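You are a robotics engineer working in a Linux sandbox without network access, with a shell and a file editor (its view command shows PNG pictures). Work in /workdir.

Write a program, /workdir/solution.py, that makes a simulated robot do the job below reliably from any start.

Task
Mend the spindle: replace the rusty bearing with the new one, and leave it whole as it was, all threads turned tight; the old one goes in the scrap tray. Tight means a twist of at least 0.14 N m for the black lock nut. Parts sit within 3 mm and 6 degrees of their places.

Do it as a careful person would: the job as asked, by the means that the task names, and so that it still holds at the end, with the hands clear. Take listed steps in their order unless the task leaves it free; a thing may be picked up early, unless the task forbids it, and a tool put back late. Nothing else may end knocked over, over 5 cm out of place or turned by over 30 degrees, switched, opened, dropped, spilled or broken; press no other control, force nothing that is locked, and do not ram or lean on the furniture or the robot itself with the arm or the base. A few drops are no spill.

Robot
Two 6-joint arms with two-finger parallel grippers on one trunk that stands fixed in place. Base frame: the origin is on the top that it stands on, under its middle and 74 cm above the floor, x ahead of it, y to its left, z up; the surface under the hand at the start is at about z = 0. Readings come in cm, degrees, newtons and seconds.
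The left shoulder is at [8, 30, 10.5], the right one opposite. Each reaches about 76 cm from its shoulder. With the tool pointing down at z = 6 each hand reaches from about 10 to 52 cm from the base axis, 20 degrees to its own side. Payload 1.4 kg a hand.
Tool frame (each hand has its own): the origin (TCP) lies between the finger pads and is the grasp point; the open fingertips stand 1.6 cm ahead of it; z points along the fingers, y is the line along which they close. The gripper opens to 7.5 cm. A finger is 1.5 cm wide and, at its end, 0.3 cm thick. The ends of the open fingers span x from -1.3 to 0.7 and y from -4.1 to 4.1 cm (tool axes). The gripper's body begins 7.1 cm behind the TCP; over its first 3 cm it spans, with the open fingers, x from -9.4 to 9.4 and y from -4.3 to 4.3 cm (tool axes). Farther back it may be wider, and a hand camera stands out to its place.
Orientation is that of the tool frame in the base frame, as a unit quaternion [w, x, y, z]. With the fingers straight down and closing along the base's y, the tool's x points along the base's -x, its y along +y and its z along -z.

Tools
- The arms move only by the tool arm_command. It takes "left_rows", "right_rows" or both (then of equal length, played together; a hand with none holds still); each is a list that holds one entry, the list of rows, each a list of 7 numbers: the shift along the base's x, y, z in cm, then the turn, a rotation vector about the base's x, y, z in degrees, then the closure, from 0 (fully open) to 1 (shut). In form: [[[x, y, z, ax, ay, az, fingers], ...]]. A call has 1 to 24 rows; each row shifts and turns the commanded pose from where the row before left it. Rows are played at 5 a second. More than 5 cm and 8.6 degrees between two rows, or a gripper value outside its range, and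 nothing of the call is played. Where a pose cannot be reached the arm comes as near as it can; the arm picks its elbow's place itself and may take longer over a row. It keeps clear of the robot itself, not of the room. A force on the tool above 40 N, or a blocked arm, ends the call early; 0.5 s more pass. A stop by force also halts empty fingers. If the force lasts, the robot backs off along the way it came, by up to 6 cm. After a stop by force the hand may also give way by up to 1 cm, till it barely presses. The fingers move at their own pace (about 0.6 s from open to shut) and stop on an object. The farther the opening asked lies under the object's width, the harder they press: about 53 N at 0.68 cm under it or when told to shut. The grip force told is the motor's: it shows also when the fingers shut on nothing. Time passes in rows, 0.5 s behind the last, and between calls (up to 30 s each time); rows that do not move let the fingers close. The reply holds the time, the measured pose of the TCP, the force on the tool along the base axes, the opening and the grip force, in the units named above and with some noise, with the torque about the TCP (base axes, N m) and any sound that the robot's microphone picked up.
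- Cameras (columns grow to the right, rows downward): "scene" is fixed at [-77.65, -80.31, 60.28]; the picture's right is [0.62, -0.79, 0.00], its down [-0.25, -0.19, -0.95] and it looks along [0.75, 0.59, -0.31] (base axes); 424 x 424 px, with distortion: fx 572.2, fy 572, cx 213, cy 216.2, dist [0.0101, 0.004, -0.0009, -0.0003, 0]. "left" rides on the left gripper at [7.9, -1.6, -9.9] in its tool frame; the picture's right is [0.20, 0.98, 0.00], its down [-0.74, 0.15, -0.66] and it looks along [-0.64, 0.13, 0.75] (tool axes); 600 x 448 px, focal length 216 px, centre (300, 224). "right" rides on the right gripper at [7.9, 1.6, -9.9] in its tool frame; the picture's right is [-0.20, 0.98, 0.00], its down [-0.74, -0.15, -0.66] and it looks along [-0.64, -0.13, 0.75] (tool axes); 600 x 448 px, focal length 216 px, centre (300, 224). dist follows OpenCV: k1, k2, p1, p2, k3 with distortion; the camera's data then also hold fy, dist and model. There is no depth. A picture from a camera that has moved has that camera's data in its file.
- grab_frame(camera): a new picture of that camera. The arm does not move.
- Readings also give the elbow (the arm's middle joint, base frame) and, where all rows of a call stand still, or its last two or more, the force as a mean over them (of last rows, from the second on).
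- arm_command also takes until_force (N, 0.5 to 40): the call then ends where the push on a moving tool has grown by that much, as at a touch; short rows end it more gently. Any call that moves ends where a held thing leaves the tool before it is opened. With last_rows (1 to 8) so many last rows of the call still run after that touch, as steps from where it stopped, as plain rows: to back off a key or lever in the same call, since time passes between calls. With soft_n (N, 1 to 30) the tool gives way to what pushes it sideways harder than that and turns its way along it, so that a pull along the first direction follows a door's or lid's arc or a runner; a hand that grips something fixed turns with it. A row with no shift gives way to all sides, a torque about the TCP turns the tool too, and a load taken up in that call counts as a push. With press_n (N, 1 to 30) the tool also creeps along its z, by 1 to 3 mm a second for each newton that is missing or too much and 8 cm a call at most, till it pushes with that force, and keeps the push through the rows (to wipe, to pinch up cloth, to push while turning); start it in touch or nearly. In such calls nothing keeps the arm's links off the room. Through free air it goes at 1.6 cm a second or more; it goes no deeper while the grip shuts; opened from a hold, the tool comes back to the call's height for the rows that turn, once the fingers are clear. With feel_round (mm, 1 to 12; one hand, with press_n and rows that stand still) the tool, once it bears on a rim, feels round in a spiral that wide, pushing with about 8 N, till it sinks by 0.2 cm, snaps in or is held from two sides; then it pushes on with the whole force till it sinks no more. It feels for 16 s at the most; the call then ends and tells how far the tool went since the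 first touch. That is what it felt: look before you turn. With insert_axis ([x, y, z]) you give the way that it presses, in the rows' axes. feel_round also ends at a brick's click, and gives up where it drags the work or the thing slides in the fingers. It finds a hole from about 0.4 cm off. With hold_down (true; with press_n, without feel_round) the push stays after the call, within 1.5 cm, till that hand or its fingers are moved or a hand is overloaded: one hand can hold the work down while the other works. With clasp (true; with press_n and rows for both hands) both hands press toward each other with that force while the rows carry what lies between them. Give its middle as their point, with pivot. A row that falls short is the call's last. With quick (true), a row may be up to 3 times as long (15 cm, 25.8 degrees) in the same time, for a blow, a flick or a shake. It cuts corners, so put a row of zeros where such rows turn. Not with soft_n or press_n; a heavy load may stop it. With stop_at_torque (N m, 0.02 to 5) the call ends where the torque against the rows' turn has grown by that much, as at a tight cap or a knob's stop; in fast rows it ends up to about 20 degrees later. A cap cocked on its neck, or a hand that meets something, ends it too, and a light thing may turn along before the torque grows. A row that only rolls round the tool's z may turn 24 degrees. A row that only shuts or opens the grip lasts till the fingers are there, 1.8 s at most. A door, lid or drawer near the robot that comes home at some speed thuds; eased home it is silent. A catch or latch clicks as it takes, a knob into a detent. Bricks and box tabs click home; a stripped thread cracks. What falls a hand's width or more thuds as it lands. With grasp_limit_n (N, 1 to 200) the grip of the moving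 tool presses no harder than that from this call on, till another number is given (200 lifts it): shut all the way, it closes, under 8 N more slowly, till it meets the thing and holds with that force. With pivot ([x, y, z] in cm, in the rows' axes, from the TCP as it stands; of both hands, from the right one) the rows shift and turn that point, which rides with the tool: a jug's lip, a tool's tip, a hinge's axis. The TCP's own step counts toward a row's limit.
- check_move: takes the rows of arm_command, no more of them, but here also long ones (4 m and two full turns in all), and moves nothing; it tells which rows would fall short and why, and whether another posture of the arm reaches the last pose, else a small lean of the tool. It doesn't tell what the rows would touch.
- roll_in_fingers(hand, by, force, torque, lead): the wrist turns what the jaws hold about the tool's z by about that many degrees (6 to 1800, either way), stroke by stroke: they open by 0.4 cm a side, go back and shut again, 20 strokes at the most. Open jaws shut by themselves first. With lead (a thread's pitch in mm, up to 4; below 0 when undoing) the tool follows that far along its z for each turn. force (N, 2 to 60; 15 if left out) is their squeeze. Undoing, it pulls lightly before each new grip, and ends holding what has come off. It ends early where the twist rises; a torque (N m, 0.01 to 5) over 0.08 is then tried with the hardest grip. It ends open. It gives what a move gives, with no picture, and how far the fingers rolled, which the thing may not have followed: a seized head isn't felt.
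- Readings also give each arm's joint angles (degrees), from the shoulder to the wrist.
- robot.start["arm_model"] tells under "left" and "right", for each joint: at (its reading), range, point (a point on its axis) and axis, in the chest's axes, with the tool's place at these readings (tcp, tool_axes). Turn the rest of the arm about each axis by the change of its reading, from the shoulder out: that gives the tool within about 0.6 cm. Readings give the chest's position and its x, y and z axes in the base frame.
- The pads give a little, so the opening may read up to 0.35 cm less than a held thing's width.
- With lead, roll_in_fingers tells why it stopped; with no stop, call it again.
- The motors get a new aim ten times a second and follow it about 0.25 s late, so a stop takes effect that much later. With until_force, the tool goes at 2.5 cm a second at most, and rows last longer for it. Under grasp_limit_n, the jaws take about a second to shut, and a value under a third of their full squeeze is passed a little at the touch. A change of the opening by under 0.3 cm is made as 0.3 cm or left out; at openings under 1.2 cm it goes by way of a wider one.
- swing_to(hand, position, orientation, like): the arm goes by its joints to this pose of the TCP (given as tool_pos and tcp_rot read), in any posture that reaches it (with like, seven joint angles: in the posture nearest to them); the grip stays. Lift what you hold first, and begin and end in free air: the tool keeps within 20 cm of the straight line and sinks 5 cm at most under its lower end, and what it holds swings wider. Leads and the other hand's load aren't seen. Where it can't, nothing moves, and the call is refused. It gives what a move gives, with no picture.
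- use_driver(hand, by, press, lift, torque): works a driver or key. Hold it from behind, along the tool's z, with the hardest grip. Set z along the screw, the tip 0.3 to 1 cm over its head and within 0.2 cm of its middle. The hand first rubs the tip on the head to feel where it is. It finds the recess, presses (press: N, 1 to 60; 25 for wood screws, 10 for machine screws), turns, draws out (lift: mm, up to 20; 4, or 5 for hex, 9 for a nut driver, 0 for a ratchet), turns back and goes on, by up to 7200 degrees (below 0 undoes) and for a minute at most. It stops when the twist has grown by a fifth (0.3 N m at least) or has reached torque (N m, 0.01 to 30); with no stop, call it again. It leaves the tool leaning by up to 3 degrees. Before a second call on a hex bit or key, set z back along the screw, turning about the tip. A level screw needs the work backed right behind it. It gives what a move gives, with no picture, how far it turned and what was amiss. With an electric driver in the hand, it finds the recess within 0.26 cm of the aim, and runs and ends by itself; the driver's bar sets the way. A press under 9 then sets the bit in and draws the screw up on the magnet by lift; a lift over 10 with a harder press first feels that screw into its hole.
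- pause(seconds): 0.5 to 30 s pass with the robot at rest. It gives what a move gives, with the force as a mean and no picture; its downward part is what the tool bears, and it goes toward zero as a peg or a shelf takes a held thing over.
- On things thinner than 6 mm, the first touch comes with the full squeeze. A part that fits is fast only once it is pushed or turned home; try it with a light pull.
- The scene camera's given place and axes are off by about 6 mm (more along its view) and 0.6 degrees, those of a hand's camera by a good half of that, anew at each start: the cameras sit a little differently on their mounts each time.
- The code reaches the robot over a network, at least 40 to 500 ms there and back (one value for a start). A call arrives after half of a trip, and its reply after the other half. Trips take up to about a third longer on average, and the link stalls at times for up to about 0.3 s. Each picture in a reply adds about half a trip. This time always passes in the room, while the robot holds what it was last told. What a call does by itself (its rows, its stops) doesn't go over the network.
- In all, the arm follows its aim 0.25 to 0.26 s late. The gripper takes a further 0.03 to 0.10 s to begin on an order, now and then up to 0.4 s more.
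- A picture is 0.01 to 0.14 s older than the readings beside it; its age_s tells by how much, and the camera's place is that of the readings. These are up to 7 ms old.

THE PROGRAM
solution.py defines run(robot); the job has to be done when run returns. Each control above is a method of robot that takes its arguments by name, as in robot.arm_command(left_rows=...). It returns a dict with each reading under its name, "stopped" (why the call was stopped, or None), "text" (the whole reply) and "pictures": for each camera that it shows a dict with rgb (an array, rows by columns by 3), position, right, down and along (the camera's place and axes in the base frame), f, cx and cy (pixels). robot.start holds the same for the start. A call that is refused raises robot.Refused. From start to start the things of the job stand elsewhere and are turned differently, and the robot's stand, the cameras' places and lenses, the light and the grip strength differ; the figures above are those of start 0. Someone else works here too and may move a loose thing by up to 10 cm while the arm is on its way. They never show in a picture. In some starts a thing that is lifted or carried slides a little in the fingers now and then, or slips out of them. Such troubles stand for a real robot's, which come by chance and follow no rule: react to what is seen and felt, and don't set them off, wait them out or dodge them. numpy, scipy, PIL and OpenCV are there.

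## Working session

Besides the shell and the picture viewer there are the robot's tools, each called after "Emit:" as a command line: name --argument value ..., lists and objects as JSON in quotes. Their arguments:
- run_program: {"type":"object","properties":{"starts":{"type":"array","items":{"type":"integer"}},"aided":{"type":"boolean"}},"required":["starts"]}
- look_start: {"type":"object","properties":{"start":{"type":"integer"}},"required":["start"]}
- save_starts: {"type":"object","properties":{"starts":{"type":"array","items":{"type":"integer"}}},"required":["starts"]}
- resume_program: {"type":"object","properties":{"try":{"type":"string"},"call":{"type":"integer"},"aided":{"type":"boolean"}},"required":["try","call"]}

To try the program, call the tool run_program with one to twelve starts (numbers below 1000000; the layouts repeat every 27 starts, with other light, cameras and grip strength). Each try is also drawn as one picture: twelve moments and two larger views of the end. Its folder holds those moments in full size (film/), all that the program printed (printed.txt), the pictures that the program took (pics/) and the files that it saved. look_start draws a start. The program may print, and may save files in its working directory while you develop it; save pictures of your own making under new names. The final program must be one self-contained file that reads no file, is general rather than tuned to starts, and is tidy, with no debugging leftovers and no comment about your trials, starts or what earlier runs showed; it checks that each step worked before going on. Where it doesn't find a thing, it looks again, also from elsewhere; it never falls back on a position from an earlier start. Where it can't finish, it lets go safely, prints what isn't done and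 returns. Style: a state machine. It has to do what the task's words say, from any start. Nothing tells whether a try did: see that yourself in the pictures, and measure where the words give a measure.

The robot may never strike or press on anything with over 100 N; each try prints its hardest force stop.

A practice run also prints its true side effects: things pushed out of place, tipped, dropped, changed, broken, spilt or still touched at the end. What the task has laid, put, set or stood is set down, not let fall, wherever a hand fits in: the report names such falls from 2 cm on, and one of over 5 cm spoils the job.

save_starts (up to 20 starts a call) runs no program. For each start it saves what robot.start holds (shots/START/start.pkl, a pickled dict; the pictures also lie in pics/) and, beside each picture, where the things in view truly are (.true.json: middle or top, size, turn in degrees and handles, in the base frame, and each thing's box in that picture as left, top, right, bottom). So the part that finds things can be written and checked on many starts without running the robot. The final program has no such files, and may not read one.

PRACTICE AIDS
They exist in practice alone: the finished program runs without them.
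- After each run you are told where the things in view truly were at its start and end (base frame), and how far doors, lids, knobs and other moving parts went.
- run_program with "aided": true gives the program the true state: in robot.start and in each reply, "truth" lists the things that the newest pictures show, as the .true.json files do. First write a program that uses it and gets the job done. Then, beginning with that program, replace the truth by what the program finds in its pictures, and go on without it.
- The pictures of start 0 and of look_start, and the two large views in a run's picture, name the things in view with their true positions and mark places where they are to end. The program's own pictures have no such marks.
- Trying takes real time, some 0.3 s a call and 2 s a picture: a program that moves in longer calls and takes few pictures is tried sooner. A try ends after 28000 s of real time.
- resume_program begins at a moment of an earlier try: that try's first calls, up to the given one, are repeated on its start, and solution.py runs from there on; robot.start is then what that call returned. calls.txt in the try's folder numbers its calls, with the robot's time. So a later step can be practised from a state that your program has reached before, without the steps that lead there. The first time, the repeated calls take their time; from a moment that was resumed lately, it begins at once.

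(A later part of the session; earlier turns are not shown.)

```bash
cd /workdir && wc -l src/*.py && cat mk.sh && cat src/a_geometry.py src/b_shapes.py
```

```text
  133 src/a_geometry.py
  150 src/b_shapes.py
  265 src/c_vision.py
  357 src/d_arm.py
   59 src/e_bench.py
  586 src/f_job.py
 1550 total
#!/bin/bash
cat src/*.py "$@" > solution.py; python3 -m py_compile solution.py
"""Mend the spindle: strip it, scrap the rusty bearing, fit the new one and build it up again.

Lengths are in cm and angles in degrees. The arms' readings are not exact, so each hand camera is
located against the spindle, which calibrates that arm; parts are found by fitting their edges.
"""
from collections import Counter, namedtuple
from contextlib import suppress
from functools import cached_property
from itertools import cycle, product

import cv2
import numpy as np
from scipy.spatial import ConvexHull
from scipy.spatial.transform import Rotation

UP = np.array([0., 0., 1.])


# ---------------------------------------------------------------------------------- geometry

def turn(vector):
    """Rotation matrix of a rotation vector in degrees."""
    return cv2.Rodrigues(np.radians(np.asarray(vector, float)))[0]


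def turn_vector(matrix):
    return np.degrees(Rotation.from_matrix(matrix).as_rotvec())


def unit(v):
    return v / (np.linalg.norm(v, axis=-1, keepdims=True) + 1e-12)


def bearing_of(v):
    return np.degrees(np.arctan2(v[1], v[0]))


def span(a, b):
    """The distance between two points, seen from above."""
    return np.hypot(a[..., 0] - b[..., 0], a[..., 1] - b[..., 1])


def at_height(point, z):
    return np.array([point[0], point[1], z], float)


def lattice(*axes):
    return np.stack(np.meshgrid(*axes, indexing="ij"), -1).reshape(-1, len(axes)).astype(float)


def within(reach, step):
    return step * np.arange(-int(reach / step), int(reach / step) + 1)


def pointing_down(yaw, pitch):
    """Tool axes with the fingers down, leaning by pitch toward the direction yaw."""
    return turn([0, 0, yaw]) @ turn([0, -pitch, 0]) @ np.diag([-1., 1., -1.])


class Pose:
    """A frame: its origin p and its axes, the columns of R."""

    def __init__(self, p=(0, 0, 0), R=None):
        self.p = np.array(p, float)
        self.R = np.eye(3) if R is None else R

    def __matmul__(self, other):
        return Pose(self.apply(other.p), self.R @ other.R)

    def apply(self, points):
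        return np.asarray(points, float) @ self.R.T + self.p

    def inverse(self):
        return Pose(-self.R.T @ self.p, self.R.T)

    def shifted(self, shift):
        return Pose(self.p + shift, self.R)

    def plus(self, step):
        """Shifted by step[:3] and turned about its own origin by step[3:], in the outer axes."""
        return Pose(self.p + step[:3], turn(step[3:]) @ self.R)

    def minus(self, other):
        return np.r_[self.p - other.p, turn_vector(self.R @ other.R.T)]


def jacobian(function, x, step=1e-3):
    base = function(x)
    return np.array([(function(x + step * e) - base) / step for e in np.eye(len(x))]).T


class Chain:
    """Forward and inverse kinematics of one arm."""

    def __init__(self, start, hand):
        model = start["arm_model"][hand]
        chest = Pose(start["chest position"], np.array(start["chest axes"], float).T)
        used = np.linalg.norm(model["axis"], axis=1) > 0.5
        self.home = np.array(model["at"], float)[used]
        self.limits = np.array(model["range"], float)[used]
        self.points = chest.apply(np.array(model["point"])[used])
        self.axes = unit(np.array(model["axis"])[used]) @ chest.R.T
        axes = Rotation.from_matrix(np.array(model["tool_axes"]).T).as_matrix()
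        self.tool = chest @ Pose(model["tcp"], axes)
        self.base = self.points[0] * [1, 1, 0]

    def links(self, q):
        """The tool's pose, and a point on and the axis of each joint."""
        R, t, points, axes = np.eye(3), np.zeros(3), [], []
        for axis, point, angle in zip(self.axes, self.points, q - self.home):
            points.append(R @ point + t)
            axes.append(R @ axis)
            step = turn(axis * angle)
            t, R = t + R @ (point - step @ point), R @ step
        return Pose(t, R) @ self.tool, np.array(points), np.array(axes)

    def forward(self, q):
        return self.links(q)[0]

    def inverse(self, goal, q):
        """Joint angles for a pose, searched from q, or None."""
        for _ in range(50):
            pose, points, axes = self.links(q)
            error = goal.minus(pose) * [1, 1, 1, .3, .3, .3]
            if np.linalg.norm(error) < 1e-3:
                return q
            J = np.vstack([np.radians(np.cross(axes, pose.p - points).T), .3 * axes.T])
            step = J.T @ np.linalg.solve(J @ J.T + 1e-4 * np.eye(6), error)
            q = q + step * min(1, 20 / np.abs(step).max())
        return None

    def margin(self, q):
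        return np.minimum(q - self.limits[:, 0], self.limits[:, 1] - q).min()


# ------------------------------------------------------------------------------------ shapes

# seat: the height of its underside on the spindle. band: the radii between which its top face has its colour.
# gap: how far above its underside the fingertips hold it.
Part = namedtuple("Part", "name radius height seat bore colour band gap")
RUSTY = Part("rusty bearing", 2.35, 1.4, 7.2, 1.02, "black", (1.42, 1.98), .5)
NEW = Part("new bearing", 2.35, 1.4, 7.2, 1.02, "blue", (1.42, 1.98), .45)
SLEEVE = Part("spacer sleeve", 1.5, 1.4, 8.6, 1.04, "grey", (1.1, 1.45), .25)
RED = Part("red bearing", 2.1, 1.2, 10.0, 1.02, "red", (1.42, 1.73), .15)
FLINGER = Part("flinger ring", 2.5, 0.9, 11.2, 1.04, "black", (1.1, 2.45), .1)
PULLEY = Part("toothed pulley", 2.3, 1.6, 12.1, 1.04, "grey", (1.1, 2.25), .35)
COLLAR = Part("thrust collar", 1.6, 0.8, 13.7, 1.04, "brass", (1.1, 1.55), .15)
NUT = Part("lock nut", 1.88, 1.2, 14.6, 0.84, "black", (0.9, 1.8), .15)
MENDED = [NEW, SLEEVE, RED, FLINGER, PULLEY, COLLAR, NUT]
COLOURS = dict(bench=(78, 110, 100), blue=(29, 70, 140), red=(115, 32, 28), brass=(130, 115, 68),
               black=(32, 34, 37), grey=(98, 110, 118))
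SHAFT_STEP, SHAFT_TOP = 14.4, 16.0
THREAD_PITCH, THREAD_LENGTH = .15, .9
PLATE = np.array([5.2, 6.24, 1.07])              # half length, half width and height
TRAY, TRAY_FLOOR = np.array([5.5, 7., 3.]), .4

# Corners of one finger in the tool frame, y counted outward from its pad.
FINGER = dict(far_tip=(-.64, -.04, 1.41), tip=(.52, 0, 1.56), outer_tip=(.54, .26, 1.61), knee=(.54, .74, -1.13),
              shoulder=(.54, 2.32, -4.91), far_root=(-4.95, .2, -3.23))


def slab(p, d, low, high):
    """Where the lines p + t d lie between low and high."""
    d = np.where(np.abs(d) < 1e-9, 1e-9, d)
    a, b = (low - p) / d, (high - p) / d
    return np.minimum(a, b), np.maximum(a, b)


def circle_edge(x, y, z, radius, count):
    a = np.linspace(0, 2 * np.pi, count, endpoint=False)
    return (np.c_[x + radius * np.cos(a), y + radius * np.sin(a), 0 * a + z],
            np.c_[-np.sin(a), np.cos(a), 0 * a])


def line_edge(a, b, count, inset=0.1):
    a, b = np.array(a, float), np.array(b, float)
    return a + np.linspace(inset, 1 - inset, count)[:, None] * (b - a), np.tile(unit(b - a), (count, 1))


def joined(edges):
    return np.vstack([e[0] for e in edges]), np.vstack([e[1] for e in edges])


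class Solid:
    """Upright cylinders (x, y, radius, foot, top), perhaps on a plate, with circles on top faces."""

    def __init__(self, cylinders, plate=None, circles=()):
        self.cylinders, self.plate, self.circles = cylinders, plate, circles

    def edges(self, eye):
        """Points on the edges that can be seen from eye, and the edges' directions."""
        edges = [circle_edge(0, 0, z, radius, int(12 + 16 * radius)) for radius, z in self.circles]
        for x, y, radius, foot, top in self.cylinders:
            edges += [circle_edge(x, y, z, radius, int(6 + 20 * radius)) for z in (foot, top)]
            toward = np.arctan2(eye[1] - y, eye[0] - x)
            aside = np.arccos(min(1, radius / np.hypot(eye[0] - x, eye[1] - y)))
            for a in (toward - aside, toward + aside):
                u, v = x + radius * np.cos(a), y + radius * np.sin(a)
                edges.append(line_edge([u, v, foot], [u, v, top], int(1 + 2.5 * (top - foot)), 0.2))
        if self.plate is not None:
            corners = self.plate * np.array([[1, 1, 1], [-1, 1, 1], [-1, -1, 1], [1, -1, 1]])
            for a, b in zip(corners, np.roll(corners, 1, 0)):
                edges += [line_edge(a, b, 30, .04), line_edge(a * [1, 1, 0], b * [1, 1, 0], 30, .04),
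                          line_edge(a, a * [1, 1, 0], 3, .25)]
        points, directions = joined(edges)
        seen = ~self.blocks(points, eye)
        return points[seen], directions[seen]

    def blocks(self, points, eye, skin=0.03):
        """Which of the sight lines from eye to the points pass through the solid."""
        d, blocked = eye - points, np.zeros(len(points), bool)
        for x, y, radius, foot, top in self.cylinders:
            low, high = slab(points[:, 2], d[:, 2], foot + skin, top - skin)
            q = points[:, :2] - [x, y]
            a, b = (d[:, :2] ** 2).sum(1) + 1e-9, (q * d[:, :2]).sum(1)
            square = b * b - a * ((q ** 2).sum(1) - (radius - skin) ** 2)
            root = np.sqrt(np.maximum(square, 0))
            blocked |= (square > 0) & (np.maximum(low, (-b - root) / a).clip(0)
                                       < np.minimum(high, (root - b) / a).clip(None, 1))
        if self.plate is not None:
            low, high = slab(points, d, self.plate * [-1, -1, 0] + skin, self.plate - skin)
            blocked |= low.max(1).clip(0) < high.min(1).clip(None, 1)
        return blocked


def spindle_solid(stack, rise=0):
    """The spindle with some parts on it, the last of them by rise above its seat."""
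    cylinders = [(0, 0, 3.4, PLATE[2], 4.23), (0, 0, 2.5, 4.87, 5.76), (0, 0, 1.3, 5.76, 7.2)]
    cylinders += [(x, y, .45, PLATE[2], 1.47) for x in (-4.26, 4.26) for y in (-5.26, 5.26)]
    level = cylinders[2][4]
    for part in stack:
        foot = part.seat + (rise if part is stack[-1] else 0)
        level = foot + part.height
        cylinders.append((0, 0, part.radius, foot, level))
    if level < SHAFT_STEP:
        cylinders.append((0, 0, 1.0, level, SHAFT_STEP))
    if level > 15:
        return Solid(cylinders, PLATE, [(stack[-1].bore, level + .01)])
    return Solid(cylinders + [(0, 0, 0.8, max(level, SHAFT_STEP), SHAFT_TOP)], PLATE)


def part_solid(part):
    """A part about its own middle."""
    half = part.height / 2
    seal = [(radius, half) for radius in part.band] if part.band[0] > part.bore + .2 else []
    return Solid([(0, 0, part.radius - .02, .03 - half, half - .03)], circles=[(part.bore, half - .02)] + seal)


class Fingers:
    """The two fingers at some opening, and the gripper's body, in the tool frame."""

    OUTLINE = [("far_tip", "far_root", 14), ("far_tip", "tip", 3), ("tip", "outer_tip", 2),
               ("outer_tip", "knee", 7), ("knee", "shoulder", 14)]
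    HULLS = [ConvexHull([(x, y, z) for x, y, z in points] + [(x, 0, z) for x, y, z in points]).equations
             for points in ([(-.6, .3, 1.55), (.8, .4, 1.65), (.8, .85, -1.2), (-3.1, .85, -1.2)],
                            [(.8, .85, -1.2), (-3.1, .85, -1.2), (.9, 2.6, -5.), (2.6, 4., -7.), (-8., 4., -7.)])]
    BODY_Z = -6.3

    def __init__(self, width):
        self.half = width / 2

    def skin(self):
        """Points all over the fingers, the body and the wrist."""
        body = lattice(np.linspace(-9.4, 9.4, 13), np.linspace(-4.3, 4.3, 7), [-7.1])
        wrist = [circle_edge(0, 0, z, 5, 16)[0] for z in (-11, -14, -17, -20)]
        return np.vstack([self.edges()[0], body] + wrist)

    def edges(self, eye=None):
        place = lambda name, side: np.add(FINGER[name], [0, self.half, 0]) * [1, side, 1]
        return joined([line_edge(place(a, side), place(b, side), count, max(.12, .8 / count))
                       for side in (1, -1) for a, b, count in self.OUTLINE])

    def blocks(self, points, eye):
        at_body = eye + (points - eye) * ((self.BODY_Z - eye[2]) / np.maximum(points[:, 2:] - eye[2], 1e-3))
        blocked = at_body[:, 0] < 3.2
        for side in (1, -1):
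            p, e = (v * [1, side, 1] - [0, self.half, 0] for v in (points, eye))
            for planes in self.HULLS:
                start, slope = p @ planes[:, :3].T + planes[:, 3], (e - p) @ planes[:, :3].T
                t = -start / np.where(np.abs(slope) < 1e-9, 1e-9, slope)
                enter = np.where(slope < 0, t, 0).max(1).clip(0)
                blocked |= enter < np.where(slope >= 0, t, 1).min(1).clip(None, 1)
        return blocked
```

```bash
cd /workdir && cat src/c_vision.py
```

```text
# ------------------------------------------------------------------------------------ vision

class Picture:
    """A camera's picture with what the fits need of it. Points are given in the camera's frame."""

    def __init__(self, data):
        self.f, self.centre = data["f"], np.array([data["cx"], data["cy"]], float)
        rgb = np.ascontiguousarray(data["rgb"])
        if data.get("dist") is not None:
            lens = np.array([[self.f, 0, data["cx"]], [0, data.get("fy", self.f), data["cy"]], [0, 0, 1.]])
            ideal = np.array([[self.f, 0, data["cx"]], [0, self.f, data["cy"]], [0, 0, 1.]])
            rgb = cv2.undistort(rgb, lens, np.array(data["dist"], float), None, ideal)
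        self.rgb = rgb.astype(np.float32)
        self.size = np.array(rgb.shape[1::-1])
        axes = np.array([data["right"], data["down"], data["along"]], float).T
        self.told_pose = Pose(data["position"], Rotation.from_matrix(axes).as_matrix())
        smooth = cv2.GaussianBlur(self.rgb, (0, 0), 0.6)
        green = smooth[..., 1] - (smooth[..., 0] + smooth[..., 2]) / 2
        self.channels = np.dstack([0.58 * smooth, 1.5 * green]).astype(np.float32)
        self.bench = self.bench_likeness()

    def bench_likeness(self):
        """From 1 where the bench's green shows, lit or shaded, to 0 elsewhere."""
        smooth = cv2.GaussianBlur(self.rgb, (0, 0), 1.0) + 8
        chroma = np.log(smooth[..., 1:2] / smooth[..., [0, 2]])
        sample = chroma[::4, ::4].reshape(-1, 2)
        sample = sample[(sample[:, 0] > .18) & (sample[:, 1] > 0) & (sample[:, 1] < sample[:, 0] + .05)]
        if len(sample) < 100:
            return np.zeros(chroma.shape[:2], np.float32)
        green = np.median(sample, 0)
        distance = np.linalg.norm(chroma - green, axis=2) / np.linalg.norm(green)
        return np.clip((.75 - distance) / .5, 0, 1).astype(np.float32)

    def project(self, points):
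        return self.f * points[..., :2] / np.maximum(points[..., 2:], 1e-3) + self.centre

    def rays(self, pixels):
        flat = (np.asarray(pixels, float) - self.centre) / self.f
        return np.concatenate([flat, np.ones_like(flat[..., :1])], -1)

    def inside(self, pixels, border=3):
        return ((pixels > border) & (pixels < self.size - 1 - border)).all(-1)

    @staticmethod
    def sample(image, pixels):
        pixels = pixels.astype(np.float32)
        return cv2.remap(image, pixels[..., 0], pixels[..., 1], cv2.INTER_CUBIC, borderMode=cv2.BORDER_REPLICATE)

    def nearest_edges(self, pixels, normals, reach):
        """How far along each normal the likeliest colour edge lies, and how clear it is."""
        steps = np.arange(-max(2, 2.5 * reach) - .5, max(2, 2.5 * reach) + .51, .25)
        lines = pixels[:, None] + steps[None, :, None] * normals[:, None]
        along = (normals[:, ::-1] * [1, -1])[:, None]
        profile = sum(self.sample(self.channels, lines + k * along) for k in (-.8, 0, .8)) / 3
        slope, steps = np.linalg.norm(profile[:, 4:] - profile[:, :-4], axis=2), steps[2:-2]
        left, middle, right = slope[:, :-2], slope[:, 1:-1], slope[:, 2:]
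        peaks = np.where((middle >= left) & (middle > right), middle, 0)
        best = np.arange(len(pixels)), (np.sqrt(peaks) * np.exp(-.5 * (steps[1:-1] / reach) ** 2)).argmax(1)
        bend = np.minimum(left[best] - 2 * middle[best] + right[best], -1e-6)
        offset = steps[1:-1][best[1]] + .25 * np.clip(.5 * (left[best] - right[best]) / bend, -1, 1)
        return offset, np.where(peaks[best] > 3, np.minimum(peaks[best], 20) / 20, 0)

    def nearest_outline(self, pixels, normals, reach):
        """The same for the place where the bench begins, going outward along each normal."""
        steps = np.arange(-2 * reach - 3, 2 * reach + 3.1, .5)
        total = np.cumsum(self.sample(self.bench, pixels[:, None] + steps[None, :, None] * normals[:, None]), 1)
        rise, steps = (total[:, 12:] - 2 * total[:, 6:-6] + total[:, :-12]) / 6, steps[6:-6] + .25
        best = (rise * np.exp(-.25 * (steps / reach) ** 2)).argmax(1)
        return steps[best], np.clip(rise[np.arange(len(best)), best], 0, 1) ** 2


Fit = namedtuple("Fit", "x covariance support count")


def fit_edges(picture, solid, place, x, covariance, outline=(), edges=(), hidden=None, begin=None):
    """Adjusts x, of which the given value and covariance are the prior, till the solid matches the picture.

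    place(x) is the solid's pose in the camera's frame; hidden(points) tells which points of that frame
    are covered. The outline against the bench is matched first, then all edges, each within the
    listed reaches in pixels. The fit's support is the share of edge points that were found.
    """
    prior, firmness = np.array(x, float), np.linalg.inv(covariance)
    x = prior if begin is None else np.array(begin, float)
    support, count = 0., 0
    for is_outline, reach in [(True, r) for r in outline] + [(False, r) for r in edges]:
        pose = place(x)
        eye = pose.inverse().p
        points, directions = solid.edges(eye)
        across = unit(np.cross(directions, points - eye))
        usable = picture.inside(picture.project(pose.apply(points)))
        if hidden:
            usable &= ~hidden(pose.apply(points))
        if is_outline:
            plus, minus = (solid.blocks(eye + 4 * (points + side * across - eye), eye, 0) for side in (.15, -.15))
            across[plus] *= -1
            usable &= plus != minus
        points, directions, across = points[usable], directions[usable], across[usable]
        count = len(points)
        if count < 12:
            return Fit(prior, covariance, 0., count)
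        pixels = picture.project(pose.apply(points))
        normals = unit(picture.project(pose.apply(points + .01 * directions)) - pixels)[:, ::-1] * [-1, 1]
        outward = ((picture.project(pose.apply(points + .01 * across)) - pixels) * normals).sum(1)
        normals *= np.where(outward < 0, -1, 1)[:, None]
        offset, clarity = (picture.nearest_outline if is_outline else picture.nearest_edges)(pixels, normals, reach)
        targets = pixels + offset[:, None] * normals
        misses = lambda v: ((picture.project(place(v).apply(points)) - targets) * normals).sum(1)
        J, start, scale = jacobian(misses, x), misses(x), 0.4 * reach
        step = np.zeros(len(x))
        for _ in range(6):
            weight = clarity / (1 + ((start + J @ step) / scale) ** 2) / (2.5 * scale) ** 2
            total = J.T @ (J * weight[:, None]) + firmness
            step = -np.linalg.solve(total, J.T @ (weight * start) + firmness @ (x - prior))
        x = x + step
        support = np.mean((np.abs(start + J @ step) < (1.5 if is_outline else .6)) & (clarity > .1))
    return Fit(x, np.linalg.inv(total), support, count)


class View(Picture):
    """A hand camera's picture, with where the camera stood and what the hand hid of it."""

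    def __init__(self, data, camera, mount, width, load=None):
        super().__init__(data)
        self.camera, self.mount, self.fingers, self.load = camera, mount, Fingers(width), load

    def behind_fingers(self, points):
        return self.fingers.blocks(self.mount.apply(points), self.mount.p)

    def behind_hand(self, points):
        hidden = self.behind_fingers(points)
        if self.load:
            part, to_part = self.load.part, self.load.pose.inverse() @ self.mount
            wrapping = Solid([(0, 0, part.radius + .25, -part.height / 2 - .25, part.height / 2 + .25)])
            hidden |= wrapping.blocks(to_part.apply(points), to_part.p)
        return hidden

    @cached_property
    def uncovered(self):
        """1 at the pixels that the hand leaves free, else 0."""
        columns, rows = (np.arange(2, size, 4) for size in self.size)
        free = ~self.behind_hand(40 * self.rays(lattice(columns, rows))).reshape(len(columns), len(rows)).T
        free = cv2.erode(free.astype(np.uint8), np.ones((3, 3)))
        return cv2.resize(free, tuple(map(int, self.size)), interpolation=cv2.INTER_NEAREST)

    @cached_property
    def balanced(self):
        """The picture's colours as they would be in the usual light."""
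        bench = self.rgb[self.bench > .9]
        return self.rgb * (COLOURS["bench"] / np.median(bench, 0) if len(bench) > 500 else 1)

    @cached_property
    def red(self):
        """1 at the pixels that have the tray's colour, else 0."""
        return (self.balanced[..., 0] > 1.3 * self.balanced[..., 1:].max(2) + 10).astype(np.float32)

    @cached_property
    def grain(self):
        """The direction of the edge at each pixel, as a doubled angle's cosine and sine."""
        x, y = (cv2.Sobel(self.channels, cv2.CV_32F, *order, ksize=3) / 8 for order in ((1, 0), (0, 1)))
        xx, yy, xy = (cv2.GaussianBlur(v.sum(2), (0, 0), .7) for v in (x * x, y * y, x * y))
        return np.dstack([xx - yy, 2 * xy]) / (xx + yy + 9)[..., None]

    def evidence(self, points, likeness):
        """From 1 to -1: whether these points of the base frame look like something. 0 where they are unseen."""
        seen = np.pad((2 * likeness - 1) * self.uncovered, 1)
        pixels = np.clip(np.rint(self.project(self.camera.inverse().apply(points))) + 1, 0, self.size + 1).astype(int)
        return seen[pixels[..., 1], pixels[..., 0]]

    def likely_places(self, inside, likeness, outside, ground, cell, yaws=(0,), count=3):
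        """Places (x, y, yaw) of a thing whose likeness shows at the points inside, with ground at those outside."""
        steps = within(1.8 * self.camera.p[2], cell)
        places = lattice(steps, steps, [0]) + at_height(self.camera.p, 0)
        places = places[self.evidence(places + inside.mean(0), np.ones_like(likeness)) > 0]
        scores = np.array([sum(weight * self.evidence(places[:, None] + points @ turn(UP * yaw).T, image).mean(1)
                               for points, image, weight in ((inside, likeness, 1), (outside, ground, 1.5)))
                           for yaw in yaws])
        best_yaws, scores, found = np.array(yaws)[scores.argmax(0)], scores.max(0), []
        while len(found) < count and len(places) and scores.max() > .6:
            best = scores.argmax()
            found.append(np.r_[places[best, :2], best_yaws[best]])
            scores[span(places, places[best]) < 4 * cell] = 0
        return found

    def rate(self, solid, frame, centres, hidden):
        """How well the picture's edges run along a solid's, for each of some nearby places of it.

        frame is the pose, in the camera's frame, of the axes that the solid and its centres are given in.
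        """
        centres = frame.apply(centres)
        middle = centres.mean(0)
        points, directions = (v @ frame.R.T for v in solid.edges(-frame.R.T @ middle))
        shown = ~hidden(points + middle) & self.inside(self.project(points + middle))
        if shown.mean() < .3:
            return np.zeros(len(centres))
        points, directions = points[shown], directions[shown]
        x, y = unit(self.project(middle + points + .01 * directions) - self.project(middle + points)).T
        pixels = self.project(centres[:, None] + points).astype(np.float32)
        grain = cv2.remap(self.grain, pixels[..., 0], pixels[..., 1], cv2.INTER_LINEAR)
        return (grain * np.c_[y * y - x * x, -2 * x * y]).sum(2).mean(1)

    def has_colour(self, part, place):
        """Whether the top face of a part lying there would have the part's colour."""
        points = circle_edge(*place[:2], place[2] + part.height, np.mean(part.band), 36)[0]
        points = self.camera.inverse().apply(points)
        pixels = self.project(points[~self.behind_hand(points)])
        if self.inside(pixels).sum() < 6:
            return False
        seen = np.median(self.sample(self.balanced.astype(np.float32), pixels[self.inside(pixels)][None])[0], 0)
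        ratios = {name: np.log((seen.clip(0) + 15) / np.add(colour, 15)) for name, colour in COLOURS.items()}
        misses = {name: np.hypot(np.linalg.norm(r - r.mean()), .3 * r.mean()) for name, r in ratios.items()}
        return misses[part.colour] < min(misses.values()) + .12

    def match_part(self, part, place, reach, heights=within(.6, .3)):
        """Where a part lies flat near a place (the middle of its underside), or None."""
        solid, frame, middle = part_solid(part), self.camera.inverse(), UP * part.height / 2
        places = place + lattice(within(reach, .12), within(reach, .12), heights)
        scores = self.rate(solid, frame, places + middle, self.behind_hand)
        best = places[scores.argmax()]
        if scores.max() < .3:
            return None
        fit = fit_edges(self, solid, lambda x: frame @ Pose(x + middle), at_height(best, place[2]),
                        np.diag([1, 1, .3]) ** 2, (), (1.5, 1.2, 1, 1), self.behind_hand, best)
        return fit.x if fit.support > .45 and self.has_colour(part, fit.x) else None

    def search_part(self, part, taken):
        """Where a part lies anywhere in the picture, leaving out the places taken by others, or None."""
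        face = circle_edge(0, 0, part.height, np.mean(part.band), 12)[0]
        around = circle_edge(0, 0, part.height / 2, part.radius + 1.3, 16)[0]
        ground = np.maximum(self.bench, self.red) if part is RUSTY else self.bench
        for place in self.likely_places(face, 1 - ground, around, ground, .5, count=16):
            if all(span(place, other) > 2.5 for other in taken):
                found = self.match_part(part, at_height(place, 0), 1.2, np.arange(-.6, 1.3, .3))
                if found is not None:
                    return found
        return None

    def spindle_places(self):
        """Places (x, y, yaw) where the spindle may stand."""
        inside = np.vstack([lattice(*np.outer(PLATE[:2] - 1, [-1, 0, 1]), [1]), lattice([0], [0], range(3, 15))])
        rim = lattice(*np.outer(PLATE[:2] + 1.3, [-1, -.5, 0, .5, 1]), [.5])
        rim = rim[(np.abs(rim[:, :2]) > PLATE[:2]).any(1)]
        outside = np.vstack([rim] + [circle_edge(0, 0, z, 4.5, 8)[0] for z in (9, 12)])
        return self.likely_places(inside, 1 - self.bench, outside, self.bench, 1., range(-90, 90, 15))

    def is_in_tray(self, place):
        """Whether the tray shows all round the rusty bearing, were it to lie at a place."""
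        ring = circle_edge(*place[:2], TRAY_FLOOR + RUSTY.height / 2, RUSTY.radius + 1.1, 40)[0]
        evidence = self.evidence(ring, self.red)
        return evidence.sum() > max(5, .45 * np.abs(evidence).sum())

    def find_tray(self):
        """The pose of the red tray, or None."""
        inside = lattice(*np.outer(TRAY[:2] - 1, np.linspace(-1, 1, 5)), [2])
        outside = lattice(*np.outer(TRAY[:2] + 2.5, np.linspace(-1, 1, 5)), [1.5])
        outside = outside[(np.abs(outside[:, :2]) > TRAY[:2]).any(1)]
        pose_of = lambda x: Pose([x[0], x[1], x[3]], turn(UP * x[2]))
        for place in self.likely_places(inside, self.red, outside, self.bench, 1., range(-90, 90, 15), 2):
            fit = fit_edges(self, Solid([], TRAY), lambda x: self.camera.inverse() @ pose_of(x), np.r_[place, 0],
                            np.diag([2, 2, 12, .6]) ** 2, (16, 12, 8, 6, 4, 4), (), self.behind_hand)
            redness = self.evidence(pose_of(fit.x).apply(inside), self.red).mean()
            if fit.support > .55 and abs(fit.x[3]) < 1.8 and redness > .4:
                return pose_of(fit.x)
        return None
```

```bash
cd /workdir && cat src/d_arm.py
```

```text
# -------------------------------------------------------------------------------------- arms

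class Trouble(Exception):
    """A step did not go as planned."""


class Calibration:
    """Kalman filter over the spindle's place (x, y, yaw) and each arm's joint errors.

    Each arm has six lasting errors and six passing ones (play and sag) that fade as the joints move.
    """

    LASTING = np.array([1.6, 1.0, 1.2, 2.2, 1.7, 2.2])
    PASSING = np.array([.2, .15, .2, .25, .25, .25])

    def __init__(self):
        self.restart(np.zeros(3))

    def restart(self, place):
        """Forgets everything but a guess of the spindle's place."""
        self.x = np.r_[place, np.zeros(24)]
        self.P = np.diag(np.r_[3., 3., 10., np.tile(np.r_[self.LASTING, self.PASSING], 2)] ** 2)

    @staticmethod
    def first(hand):
        return 3 if hand == "left" else 15

    def joint_errors(self, hand, x=None):
        first = self.first(hand)
        return (self.x if x is None else x)[first:first + 12].reshape(2, 6).sum(0)

    def spindle(self, x=None):
        x = self.x if x is None else x
        return Pose([x[0], x[1], 0], turn([0, 0, x[2]]))

    def joints_moved(self, hand, change):
        index = self.first(hand) + 6 + np.arange(6)
        kept = np.exp(-np.abs(change) / np.array([1., 8., 8., 8., 1., 1.]) - .02)
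        self.x[index] *= kept
        self.P[index] *= kept[:, None]
        self.P[:, index] *= kept
        self.P[index, index] += (1 - kept ** 2) * self.PASSING ** 2

    def absorb(self, J, prior, fit):
        """Takes over a fit of the quantities J x that began from zero with the covariance prior."""
        gain = self.P @ J.T @ np.linalg.inv(prior)
        self.x += gain @ fit.x
        self.P -= gain @ (prior - fit.covariance) @ gain.T
        self.P = (self.P + self.P.T) / 2


class Load(namedtuple("Load", "part pose")):
    """A part in the fingers, with the pose of its middle in the tool frame."""

    @property
    def pitch(self):
        """The tool's lean at which the part is level."""
        return np.degrees(np.arctan2(-self.pose.R[0, 2], -self.pose.R[2, 2]))


class Arm:
    """One arm with its gripper and camera. Poses are true ones, as far as the calibration knows."""

    OPEN = 7.5
    TRAIL = np.array([.25, .52, .55, .63, .48, .43])     # how far the joints trail their commands
    HIGH = 19.3                                          # the height at which a held part clears the shaft
    NEAR = (17., 21.)                                    # the reaches between which the arm swings round

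    def __init__(self, robot, hand, calibration):
        self.robot, self.hand, self.calibration = robot, hand, calibration
        self.chain = Chain(robot.start, hand)
        self.side = np.sign(self.chain.base[1])
        self.q = self.chain.home.copy()
        self.take_readings(robot.start)
        self.command, self.opening, self.load = self.q.copy(), self.width, None
        self.mount = self.chain.tool.inverse() @ Picture(robot.start["pictures"][hand]).told_pose
        self.mount_known = False
        self.calibrate_mount(Picture(robot.start["pictures"][hand]))

    # where it is

    def take_readings(self, reply):
        w, x, y, z = reply[self.hand + "_tcp_rot"]
        read = Pose(reply[self.hand + "_tool_pos"], Rotation.from_quat([x, y, z, w]).as_matrix())
        joints = np.delete(np.array(reply[self.hand + "_joint angles"], float), 2)
        q = self.chain.inverse(read, joints)
        q = joints if q is None else q
        self.calibration.joints_moved(self.hand, q - self.q)
        self.q, self.width, self.torque = q, reply[self.hand + "_gripper_width"], reply[self.hand + "_ft_torque"][2]

    def pose_at(self, q, x=None):
        return self.chain.forward(q + self.calibration.joint_errors(self.hand, x))

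    @property
    def pose(self):
        return self.pose_at(self.q)

    @property
    def load_place(self):
        """Where the middle of the held part's underside is."""
        return (self.pose @ self.load.pose).apply(-UP * self.load.part.height / 2)

    def bearing(self, point):
        return bearing_of(point - self.chain.base)

    def reach(self, point):
        return span(point, self.chain.base)

    def swivel(self):
        """How far the tool is turned about the vertical from facing away from the arm's base."""
        pose = self.pose
        return (bearing_of(pose.R[:, 1]) - 90 - self.bearing(pose.p) + 180) % 360 - 180

    # poses

    def point(self, reach, bearing, z):
        return self.chain.base + turn(UP * bearing) @ [reach, 0, z]

    def facing(self, point, pitch, swivel=0):
        """The tool at a point, leaning away from the arm's base, or swivelled from there."""
        return Pose(point, pointing_down(self.bearing(point) + swivel, pitch))

    def gripping(self, place, gap, pitch, swivel=0):
        """The tool round a ring that lies at a place, with the fingertips by gap above it."""
        R = self.facing(place, pitch, swivel).R
        lowest = min((R @ FINGER[corner])[2] for corner in ("outer_tip", "far_tip"))
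        return Pose(place - at_height(R @ [.01 * pitch - .15, 0, 1.45], lowest - gap), R)

    def placing(self, place, swivel=0):
        """The tool such that the held part lies level at a place."""
        R = self.facing(place, self.load.pitch, swivel).R
        return Pose(place + UP * self.load.part.height / 2 - R @ self.load.pose.p, R)

    def joints_for(self, pose, near=None):
        """The joint readings at which the tool truly has this pose, or None."""
        errors = self.calibration.joint_errors(self.hand)
        if near is None:
            near = self.chain.home * [1, 0, 0, 0, 0, 0] + [0, 0, 100, 60, 90, 0]
            near[0] += (self.bearing(pose.p) - self.bearing(self.chain.tool.p)) * self.chain.axes[0][2]
        q = self.chain.inverse(pose, near + errors)
        return None if q is None else q - errors

    def route(self, stops):
        """Joint waypoints through some poses: straight in height and reach, round about the arm's base.

        Where the wrist cannot bend far enough, the tool leans outward instead.
        """
        sector = lambda bearing: Pose(self.chain.base, turn(UP * bearing))
        waypoints, q, last = [], self.q, self.pose
        for goal in stops:
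            a, b = self.bearing(last.p), self.bearing(goal.p)
            start = sector(a).inverse() @ last
            step = (sector(b).inverse() @ goal).minus(start)
            count = max(np.linalg.norm(step[:3]) / 1.5, np.linalg.norm(step[3:]) / 10, abs(b - a) / 6)
            for share in np.linspace(0, 1, int(count) + 2)[1:]:
                frame = sector(a + share * (b - a))
                pose = frame @ start.plus(share * step)
                for _ in range(8):
                    q = self.joints_for(pose, q)
                    if q is None or q[3] < self.chain.limits[3, 1]:
                        break
                    pose = pose.plus(np.r_[0, 0, 0, (self.chain.limits[3, 1] - .5 - q[3]) * frame.R[:, 1]])
                if q is None or self.chain.margin(q) < -4:
                    raise Trouble("a pose is out of the %s arm's reach" % self.hand)
                waypoints.append(q)
            last = goal
        return waypoints

    def stops_to(self, goal):
        """The way to a pose above everything on the bench: up, in, round, out and down."""
        def raised(pose, farthest=np.inf):
            reach = np.clip(self.reach(pose.p), self.NEAR[0], farthest)
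            return Pose(self.point(reach, self.bearing(pose.p), max(pose.p[2], self.HIGH)), pose.R)

        start = self.pose
        if span(start.p, goal.p) < 3 and min(start.p[2], goal.p[2]) > 3.5:
            return [goal]
        ends = [[pose.shifted(UP * np.clip(self.HIGH - pose.p[2], 0, 3)), raised(pose)] for pose in (start, goal)]
        swings = abs(self.bearing(start.p) - self.bearing(goal.p)) > 15
        middle = [raised(pose, self.NEAR[1]) for pose in (start, goal) if swings]
        return ends[0] + middle + ends[1][::-1] + [goal]

    def can_reach(self, goal):
        """Whether the tool can come down to a pose, with a little to spare, and not meet the robot itself."""
        q = self.joints_for(goal)
        if q is None or self.chain.margin(q) < 2 or q[2] < 25:
            return False
        spare = goal.shifted(-.5 * UP - .5 * unit(at_height(goal.p - self.chain.base, 0)))
        try:
            path = self.route(self.stops_to(goal.shifted(3 * UP)) + [spare])
        except Trouble:
            return False
        rows = self.rows([path[int(i)] for i in np.linspace(0, len(path) - 1, 20)], split=False)
        return "fall short" not in self.robot.check_move(**{self.hand + "_rows": [rows]})["text"]

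    # moves

    def rows(self, path, split=True, longest=1):
        """The rows that take the commanded pose through the joint commands of a path."""
        poses, rows = [self.chain.forward(q) for q in [self.command] + list(path)], []
        for a, b in zip(poses, poses[1:]):
            step = b.minus(a)
            count = 1 + split * int(max(np.linalg.norm(step[:3]) / 4.9, np.linalg.norm(step[3:]) / 8.5) / longest)
            rows += [[*map(float, step / count), float(np.clip(1 - self.opening / self.OPEN, 0, 1))]] * count
        return rows

    def play(self, path, rest=1, **options):
        """Sends the joint commands of a path. Tells whether all of it was played."""
        path = list(path) or [self.command]
        rows = self.rows(path + path[-1:] * rest, longest=3 if options.get("quick") else 1)
        for first in range(0, len(rows), 24):
            reply = self.robot.arm_command(**{self.hand + "_rows": [rows[first:first + 24]]}, **options)
            self.take_readings(reply)
            if reply["stopped"] or "out of reach" in reply["text"]:
                self.command = self.abreast(path) if "row's line" in reply["text"] else self.q.copy()
                return False
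        self.command = path[-1]
        return True

    def abreast(self, path):
        """The command on a nearly straight path that is as far along it as the tool has got."""
        commands = np.array([self.command] + path)
        points = np.array([self.chain.forward(q).p for q in commands])
        ahead = np.maximum.accumulate((points - self.chain.forward(self.q).p) @ (points[-1] - points[0]))
        return np.array([np.interp(0, ahead, joint) for joint in commands.T])

    def leading(self, waypoints):
        """The commands under which the joints, with their friction, pass through the waypoints."""
        commands, last, lead = [], self.q, np.clip(self.command - self.q, -2 * self.TRAIL, 2 * self.TRAIL)
        for q in waypoints:
            way = np.where(np.abs(q - last) > .07, np.sign(q - last), 0)
            usual = (way * lead < .6 * self.TRAIL) | (np.abs(q - self.q) > 6)
            lead = np.where((way != 0) & usual, way * self.TRAIL * .9, lead)
            commands.append(np.clip(q + lead, self.chain.limits[:, 0] + .1, self.chain.limits[:, 1] - .1))
            last = np.where(way != 0, q, last)
        return commands

    def paced(self, commands, pace):
        """The same way in rows of about pace cm, shorter at both ends."""
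        commands = np.array([self.command] + commands)
        poses = [self.chain.forward(q) for q in commands]
        steps = np.array([b.minus(a) for a, b in zip(poses, poses[1:])])
        lengths = np.maximum(np.linalg.norm(steps[:, :3], axis=1) / pace, np.linalg.norm(steps[:, 3:], axis=1) / 7.5)
        marks = np.r_[0, np.cumsum(lengths + 1e-6)]
        ramp = np.minimum(*(np.arange(1, int(marks[-1]) + 4)[::way] / 3 for way in (1, -1))).clip(None, 1)
        times = np.cumsum(ramp) * marks[-1] / ramp.sum()
        return list(np.array([np.interp(times, marks, joint) for joint in commands.T]).T)

    def slide(self, *stops, pace=2., **options):
        """Moves through some poses. Tells whether it got to the last one."""
        return self.play(self.paced(self.leading(self.route(stops)), pace), **options)

    def travel(self, goal):
        if not self.slide(*self.stops_to(goal), pace=3.2):
            raise Trouble("the %s arm was stopped on its way" % self.hand)
        self.command = self.q + np.clip(self.command - self.q, -1.7 * self.TRAIL, 1.7 * self.TRAIL)

    def settle(self, goal, aside=.1, upward=.15, tries=4):
        """Nudges the joints till the tool stands at a pose, within so much aside and upward."""
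        for _ in range(tries):
            if span(goal.p, self.pose.p) < aside and abs(goal.p[2] - self.pose.p[2]) < upward:
                break
            self.play(self.leading(self.route([goal])))

    def twist(self, point, swivel, climb=0., step=22., **options):
        """Turns the upright tool about a point to a swivel. The fingers first take their new opening."""
        start = self.swivel()
        shares = np.linspace(0, 1, int(abs(swivel - start) / step) + 2)[1:]
        waypoints, q = [], self.q
        for share in shares:
            q = self.joints_for(self.facing(point + UP * share * climb, 0, start + share * (swivel - start)), q)
            waypoints.append(q)
        return self.play([self.command] + self.leading(waypoints), quick=True, **options)

    # fingers

    def set_opening(self, width):
        self.opening = min(width, self.OPEN)
        self.play([], rest=2)

    def spans(self, part):
        """Whether the fingers rest on something as wide as this part."""
        return -.62 < self.width - 2 * part.radius < .05

    def grip(self, part, place):
        """Shuts the fingers firmly on a part that lies at a place."""
        self.set_opening(2 * part.radius - 1.1)
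        if not self.spans(part):
            self.set_opening(2 * part.radius + 1.4)
            raise Trouble("the fingers missed the " + part.name)
        pose = self.pose
        level = Pose(place + UP * part.height / 2, turn(UP * (bearing_of(pose.R[:, 1]) - 90)))
        held = pose.inverse() @ level
        self.load = Load(part, Pose(held.p * [1, 0, 1], held.R))

    def release(self, width):
        """Takes the push off and opens the fingers."""
        self.play([self.q + np.clip(self.command - self.q, -.7 * self.TRAIL, .7 * self.TRAIL)], rest=0)
        self.load = None
        self.set_opening(width)

    # camera

    def look(self):
        data = self.robot.grab_frame(camera=self.hand)["pictures"][self.hand]
        if not self.mount_known and not self.load:
            self.calibrate_mount(Picture(data))
        return View(data, self.pose @ self.mount, self.mount, self.width, self.load)

    def calibrate_mount(self, picture):
        """Finds how the camera truly sits on the gripper from the fingers' outline."""
        fits = [fit_edges(picture, Fingers(self.width), lambda x: self.mount.plus(x).inverse(), np.zeros(6),
                          np.eye(6) * .35 ** 2, edges=(6, 4, 3, 2, 1.5, 1, 1), begin=[x, y, z, 0, 0, 0])
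                for x, z in ((0, 0), (.5, -.5), (-.5, .5)) for y in (0, -.5, .5)]
        fit = max(fits, key=lambda f: f.support)
        if fit.support > 0.7:
            self.mount, self.mount_known = self.mount.plus(fit.x), True

    def locate_spindle(self, view, solid):
        """Fits the spindle in the newest view and, if it matches, updates the calibration."""
        calibration = self.calibration
        seen_from = lambda x: calibration.spindle(x).inverse() @ self.pose_at(self.q, x) @ self.mount
        expected = seen_from(calibration.x)
        J = jacobian(lambda x: seen_from(x).minus(expected), calibration.x)
        prior = J @ calibration.P @ J.T + np.diag([.02] * 3 + [.05] * 3) ** 2
        blur = np.sqrt(np.linalg.eigvalsh(prior[3:, 3:]).max())
        outline = (16, 12, 12, 8, 6, 4, 3, 2) if blur > 1 else (5, 3, 2)
        fit = fit_edges(view, solid, lambda x: expected.plus(x).inverse(), np.zeros(6), prior,
                        outline, (1.5, 1.2, 1, 1), view.behind_hand)
        if fit.support < .5:
            return False
        calibration.absorb(J, prior, fit)
        view.camera = self.pose @ self.mount
        return True

    def locate_load(self, view):
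        """Finds how the held part now sits in the fingers. Tells whether it was seen."""
        part, solid = self.load.part, part_solid(self.load.part)
        frame = self.mount.inverse() @ self.load.pose
        shifts, best, begin = lattice(within(1.2, .08), [-.08, 0, .08], within(.9, .08)), 0, None
        for tilt in within(36, 4):
            R = turn([0, tilt, 0])
            scores = view.rate(solid, frame @ Pose(R=R), shifts @ R, view.behind_fingers)
            scores -= .04 * np.linalg.norm(shifts, axis=1) + .002 * abs(tilt)
            if scores.max() > best:
                best, begin = scores.max(), np.r_[shifts[scores.argmax()], tilt]
        if best < .3:
            return False
        moved = lambda x: Pose(x[:3], turn([0, x[3], 0]))
        fit = fit_edges(view, solid, lambda x: frame @ moved(x), np.zeros(4), np.diag([.3, .08, .2, 4]) ** 2,
                        (), (2, 1.5, 1.2, 1, 1), view.behind_fingers, begin)
        if fit.support < .45:
            return False
        self.load = view.load = Load(part, self.load.pose @ moved(fit.x))
        return True
```

```bash
cd /workdir && cat src/e_bench.py
```

```text
# ------------------------------------------------------------------------------------- bench

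class Bench:
    """What is known of the bench: where it is bare, and where the tray and the loose parts lie."""

    CELL = .5

    def __init__(self, calibration):
        xs, ys = np.arange(-15, 60, self.CELL), np.arange(-70, 70, self.CELL)
        self.calibration, self.cells = calibration, lattice(xs, ys, [0]).reshape(len(xs), len(ys), 3)
        self.bare = np.zeros(self.cells.shape[:2], bool)
        self.places, self.tray = {}, None

    def note(self, view):
        near = span(self.cells, view.camera.p) < 1.7 * view.camera.p[2]
        self.bare |= near & (view.evidence(self.cells, view.bench) > 0)

    def is_bare(self, view, place):
        """Whether a fresh view still shows nothing round a place."""
        around = span(self.cells, place) < 4
        self.bare[around] &= view.evidence(self.cells[around], view.bench) > -.2
        return self.bare[around].mean() > .97

    def spots(self, arm):
        """Places where this arm could lay a part down, the best first."""
        bare = cv2.medianBlur((self.bare | (arm.reach(self.cells) < 17)).astype(np.uint8), 3)
        allowed = np.ones(bare.shape, bool)
        for part, place in self.places.items():
            bare[span(self.cells, place) < part.radius + 3] = 1
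            allowed &= span(self.cells, place) > 7.7
        room = cv2.distanceTransform(bare, cv2.DIST_L2, 5) * self.CELL
        spindle, reach = self.calibration.spindle().p, arm.reach(self.cells)
        allowed &= (room > 4.5) & (reach > 17) & (reach < 36) & (span(self.cells, spindle) > 14)
        spots, room, reach = self.cells[allowed], room[allowed], reach[allowed]
        bearings = bearing_of((spots - arm.chain.base).T)
        cost = (.15 * np.abs(bearings - arm.bearing(spindle)) + 1.2 * np.abs(reach - 25) + 8 * (24 - reach).clip(0)
                + 4 * (11 - room).clip(0) + 10 * (7 - room).clip(0))
        chosen = []
        for spot in spots[np.argsort(cost)][:3000]:
            if all(span(spot, other) > 2.5 for other in chosen):
                chosen.append(spot)
        return chosen[:12]

    def clearance(self, pose, width, spared=None):
        """How far, sideways, a gripper at this pose keeps from all known things but the spared part."""
        spindle = self.calibration.spindle()
        blocks = [(spindle, PLATE[:2], 0, 1.5), (spindle, 0, 3.4, 4.3), (spindle, 0, 2.5, SHAFT_TOP + .7)]
        blocks += [(Pose(place), 0, part.radius, part.height) for part, place in self.places.items() if part != spared]
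        if self.tray:
            blocks += [(self.tray @ Pose(TRAY * way), TRAY[:2] * (1 - np.abs(way[:2])), .3, TRAY[2])
                       for way in ([1, 0, 0], [-1, 0, 0], [0, 1, 0], [0, -1, 0])]
        skin, gaps = pose.apply(Fingers(width).skin()), [np.inf]
        for frame, half, radius, top in blocks:
            points = frame.inverse().apply(skin)
            outside = (np.abs(points[points[:, 2] < top + .3, :2]) - half).clip(0)
            gaps += list(np.linalg.norm(outside, axis=1) - radius)
        return min(gaps)
```

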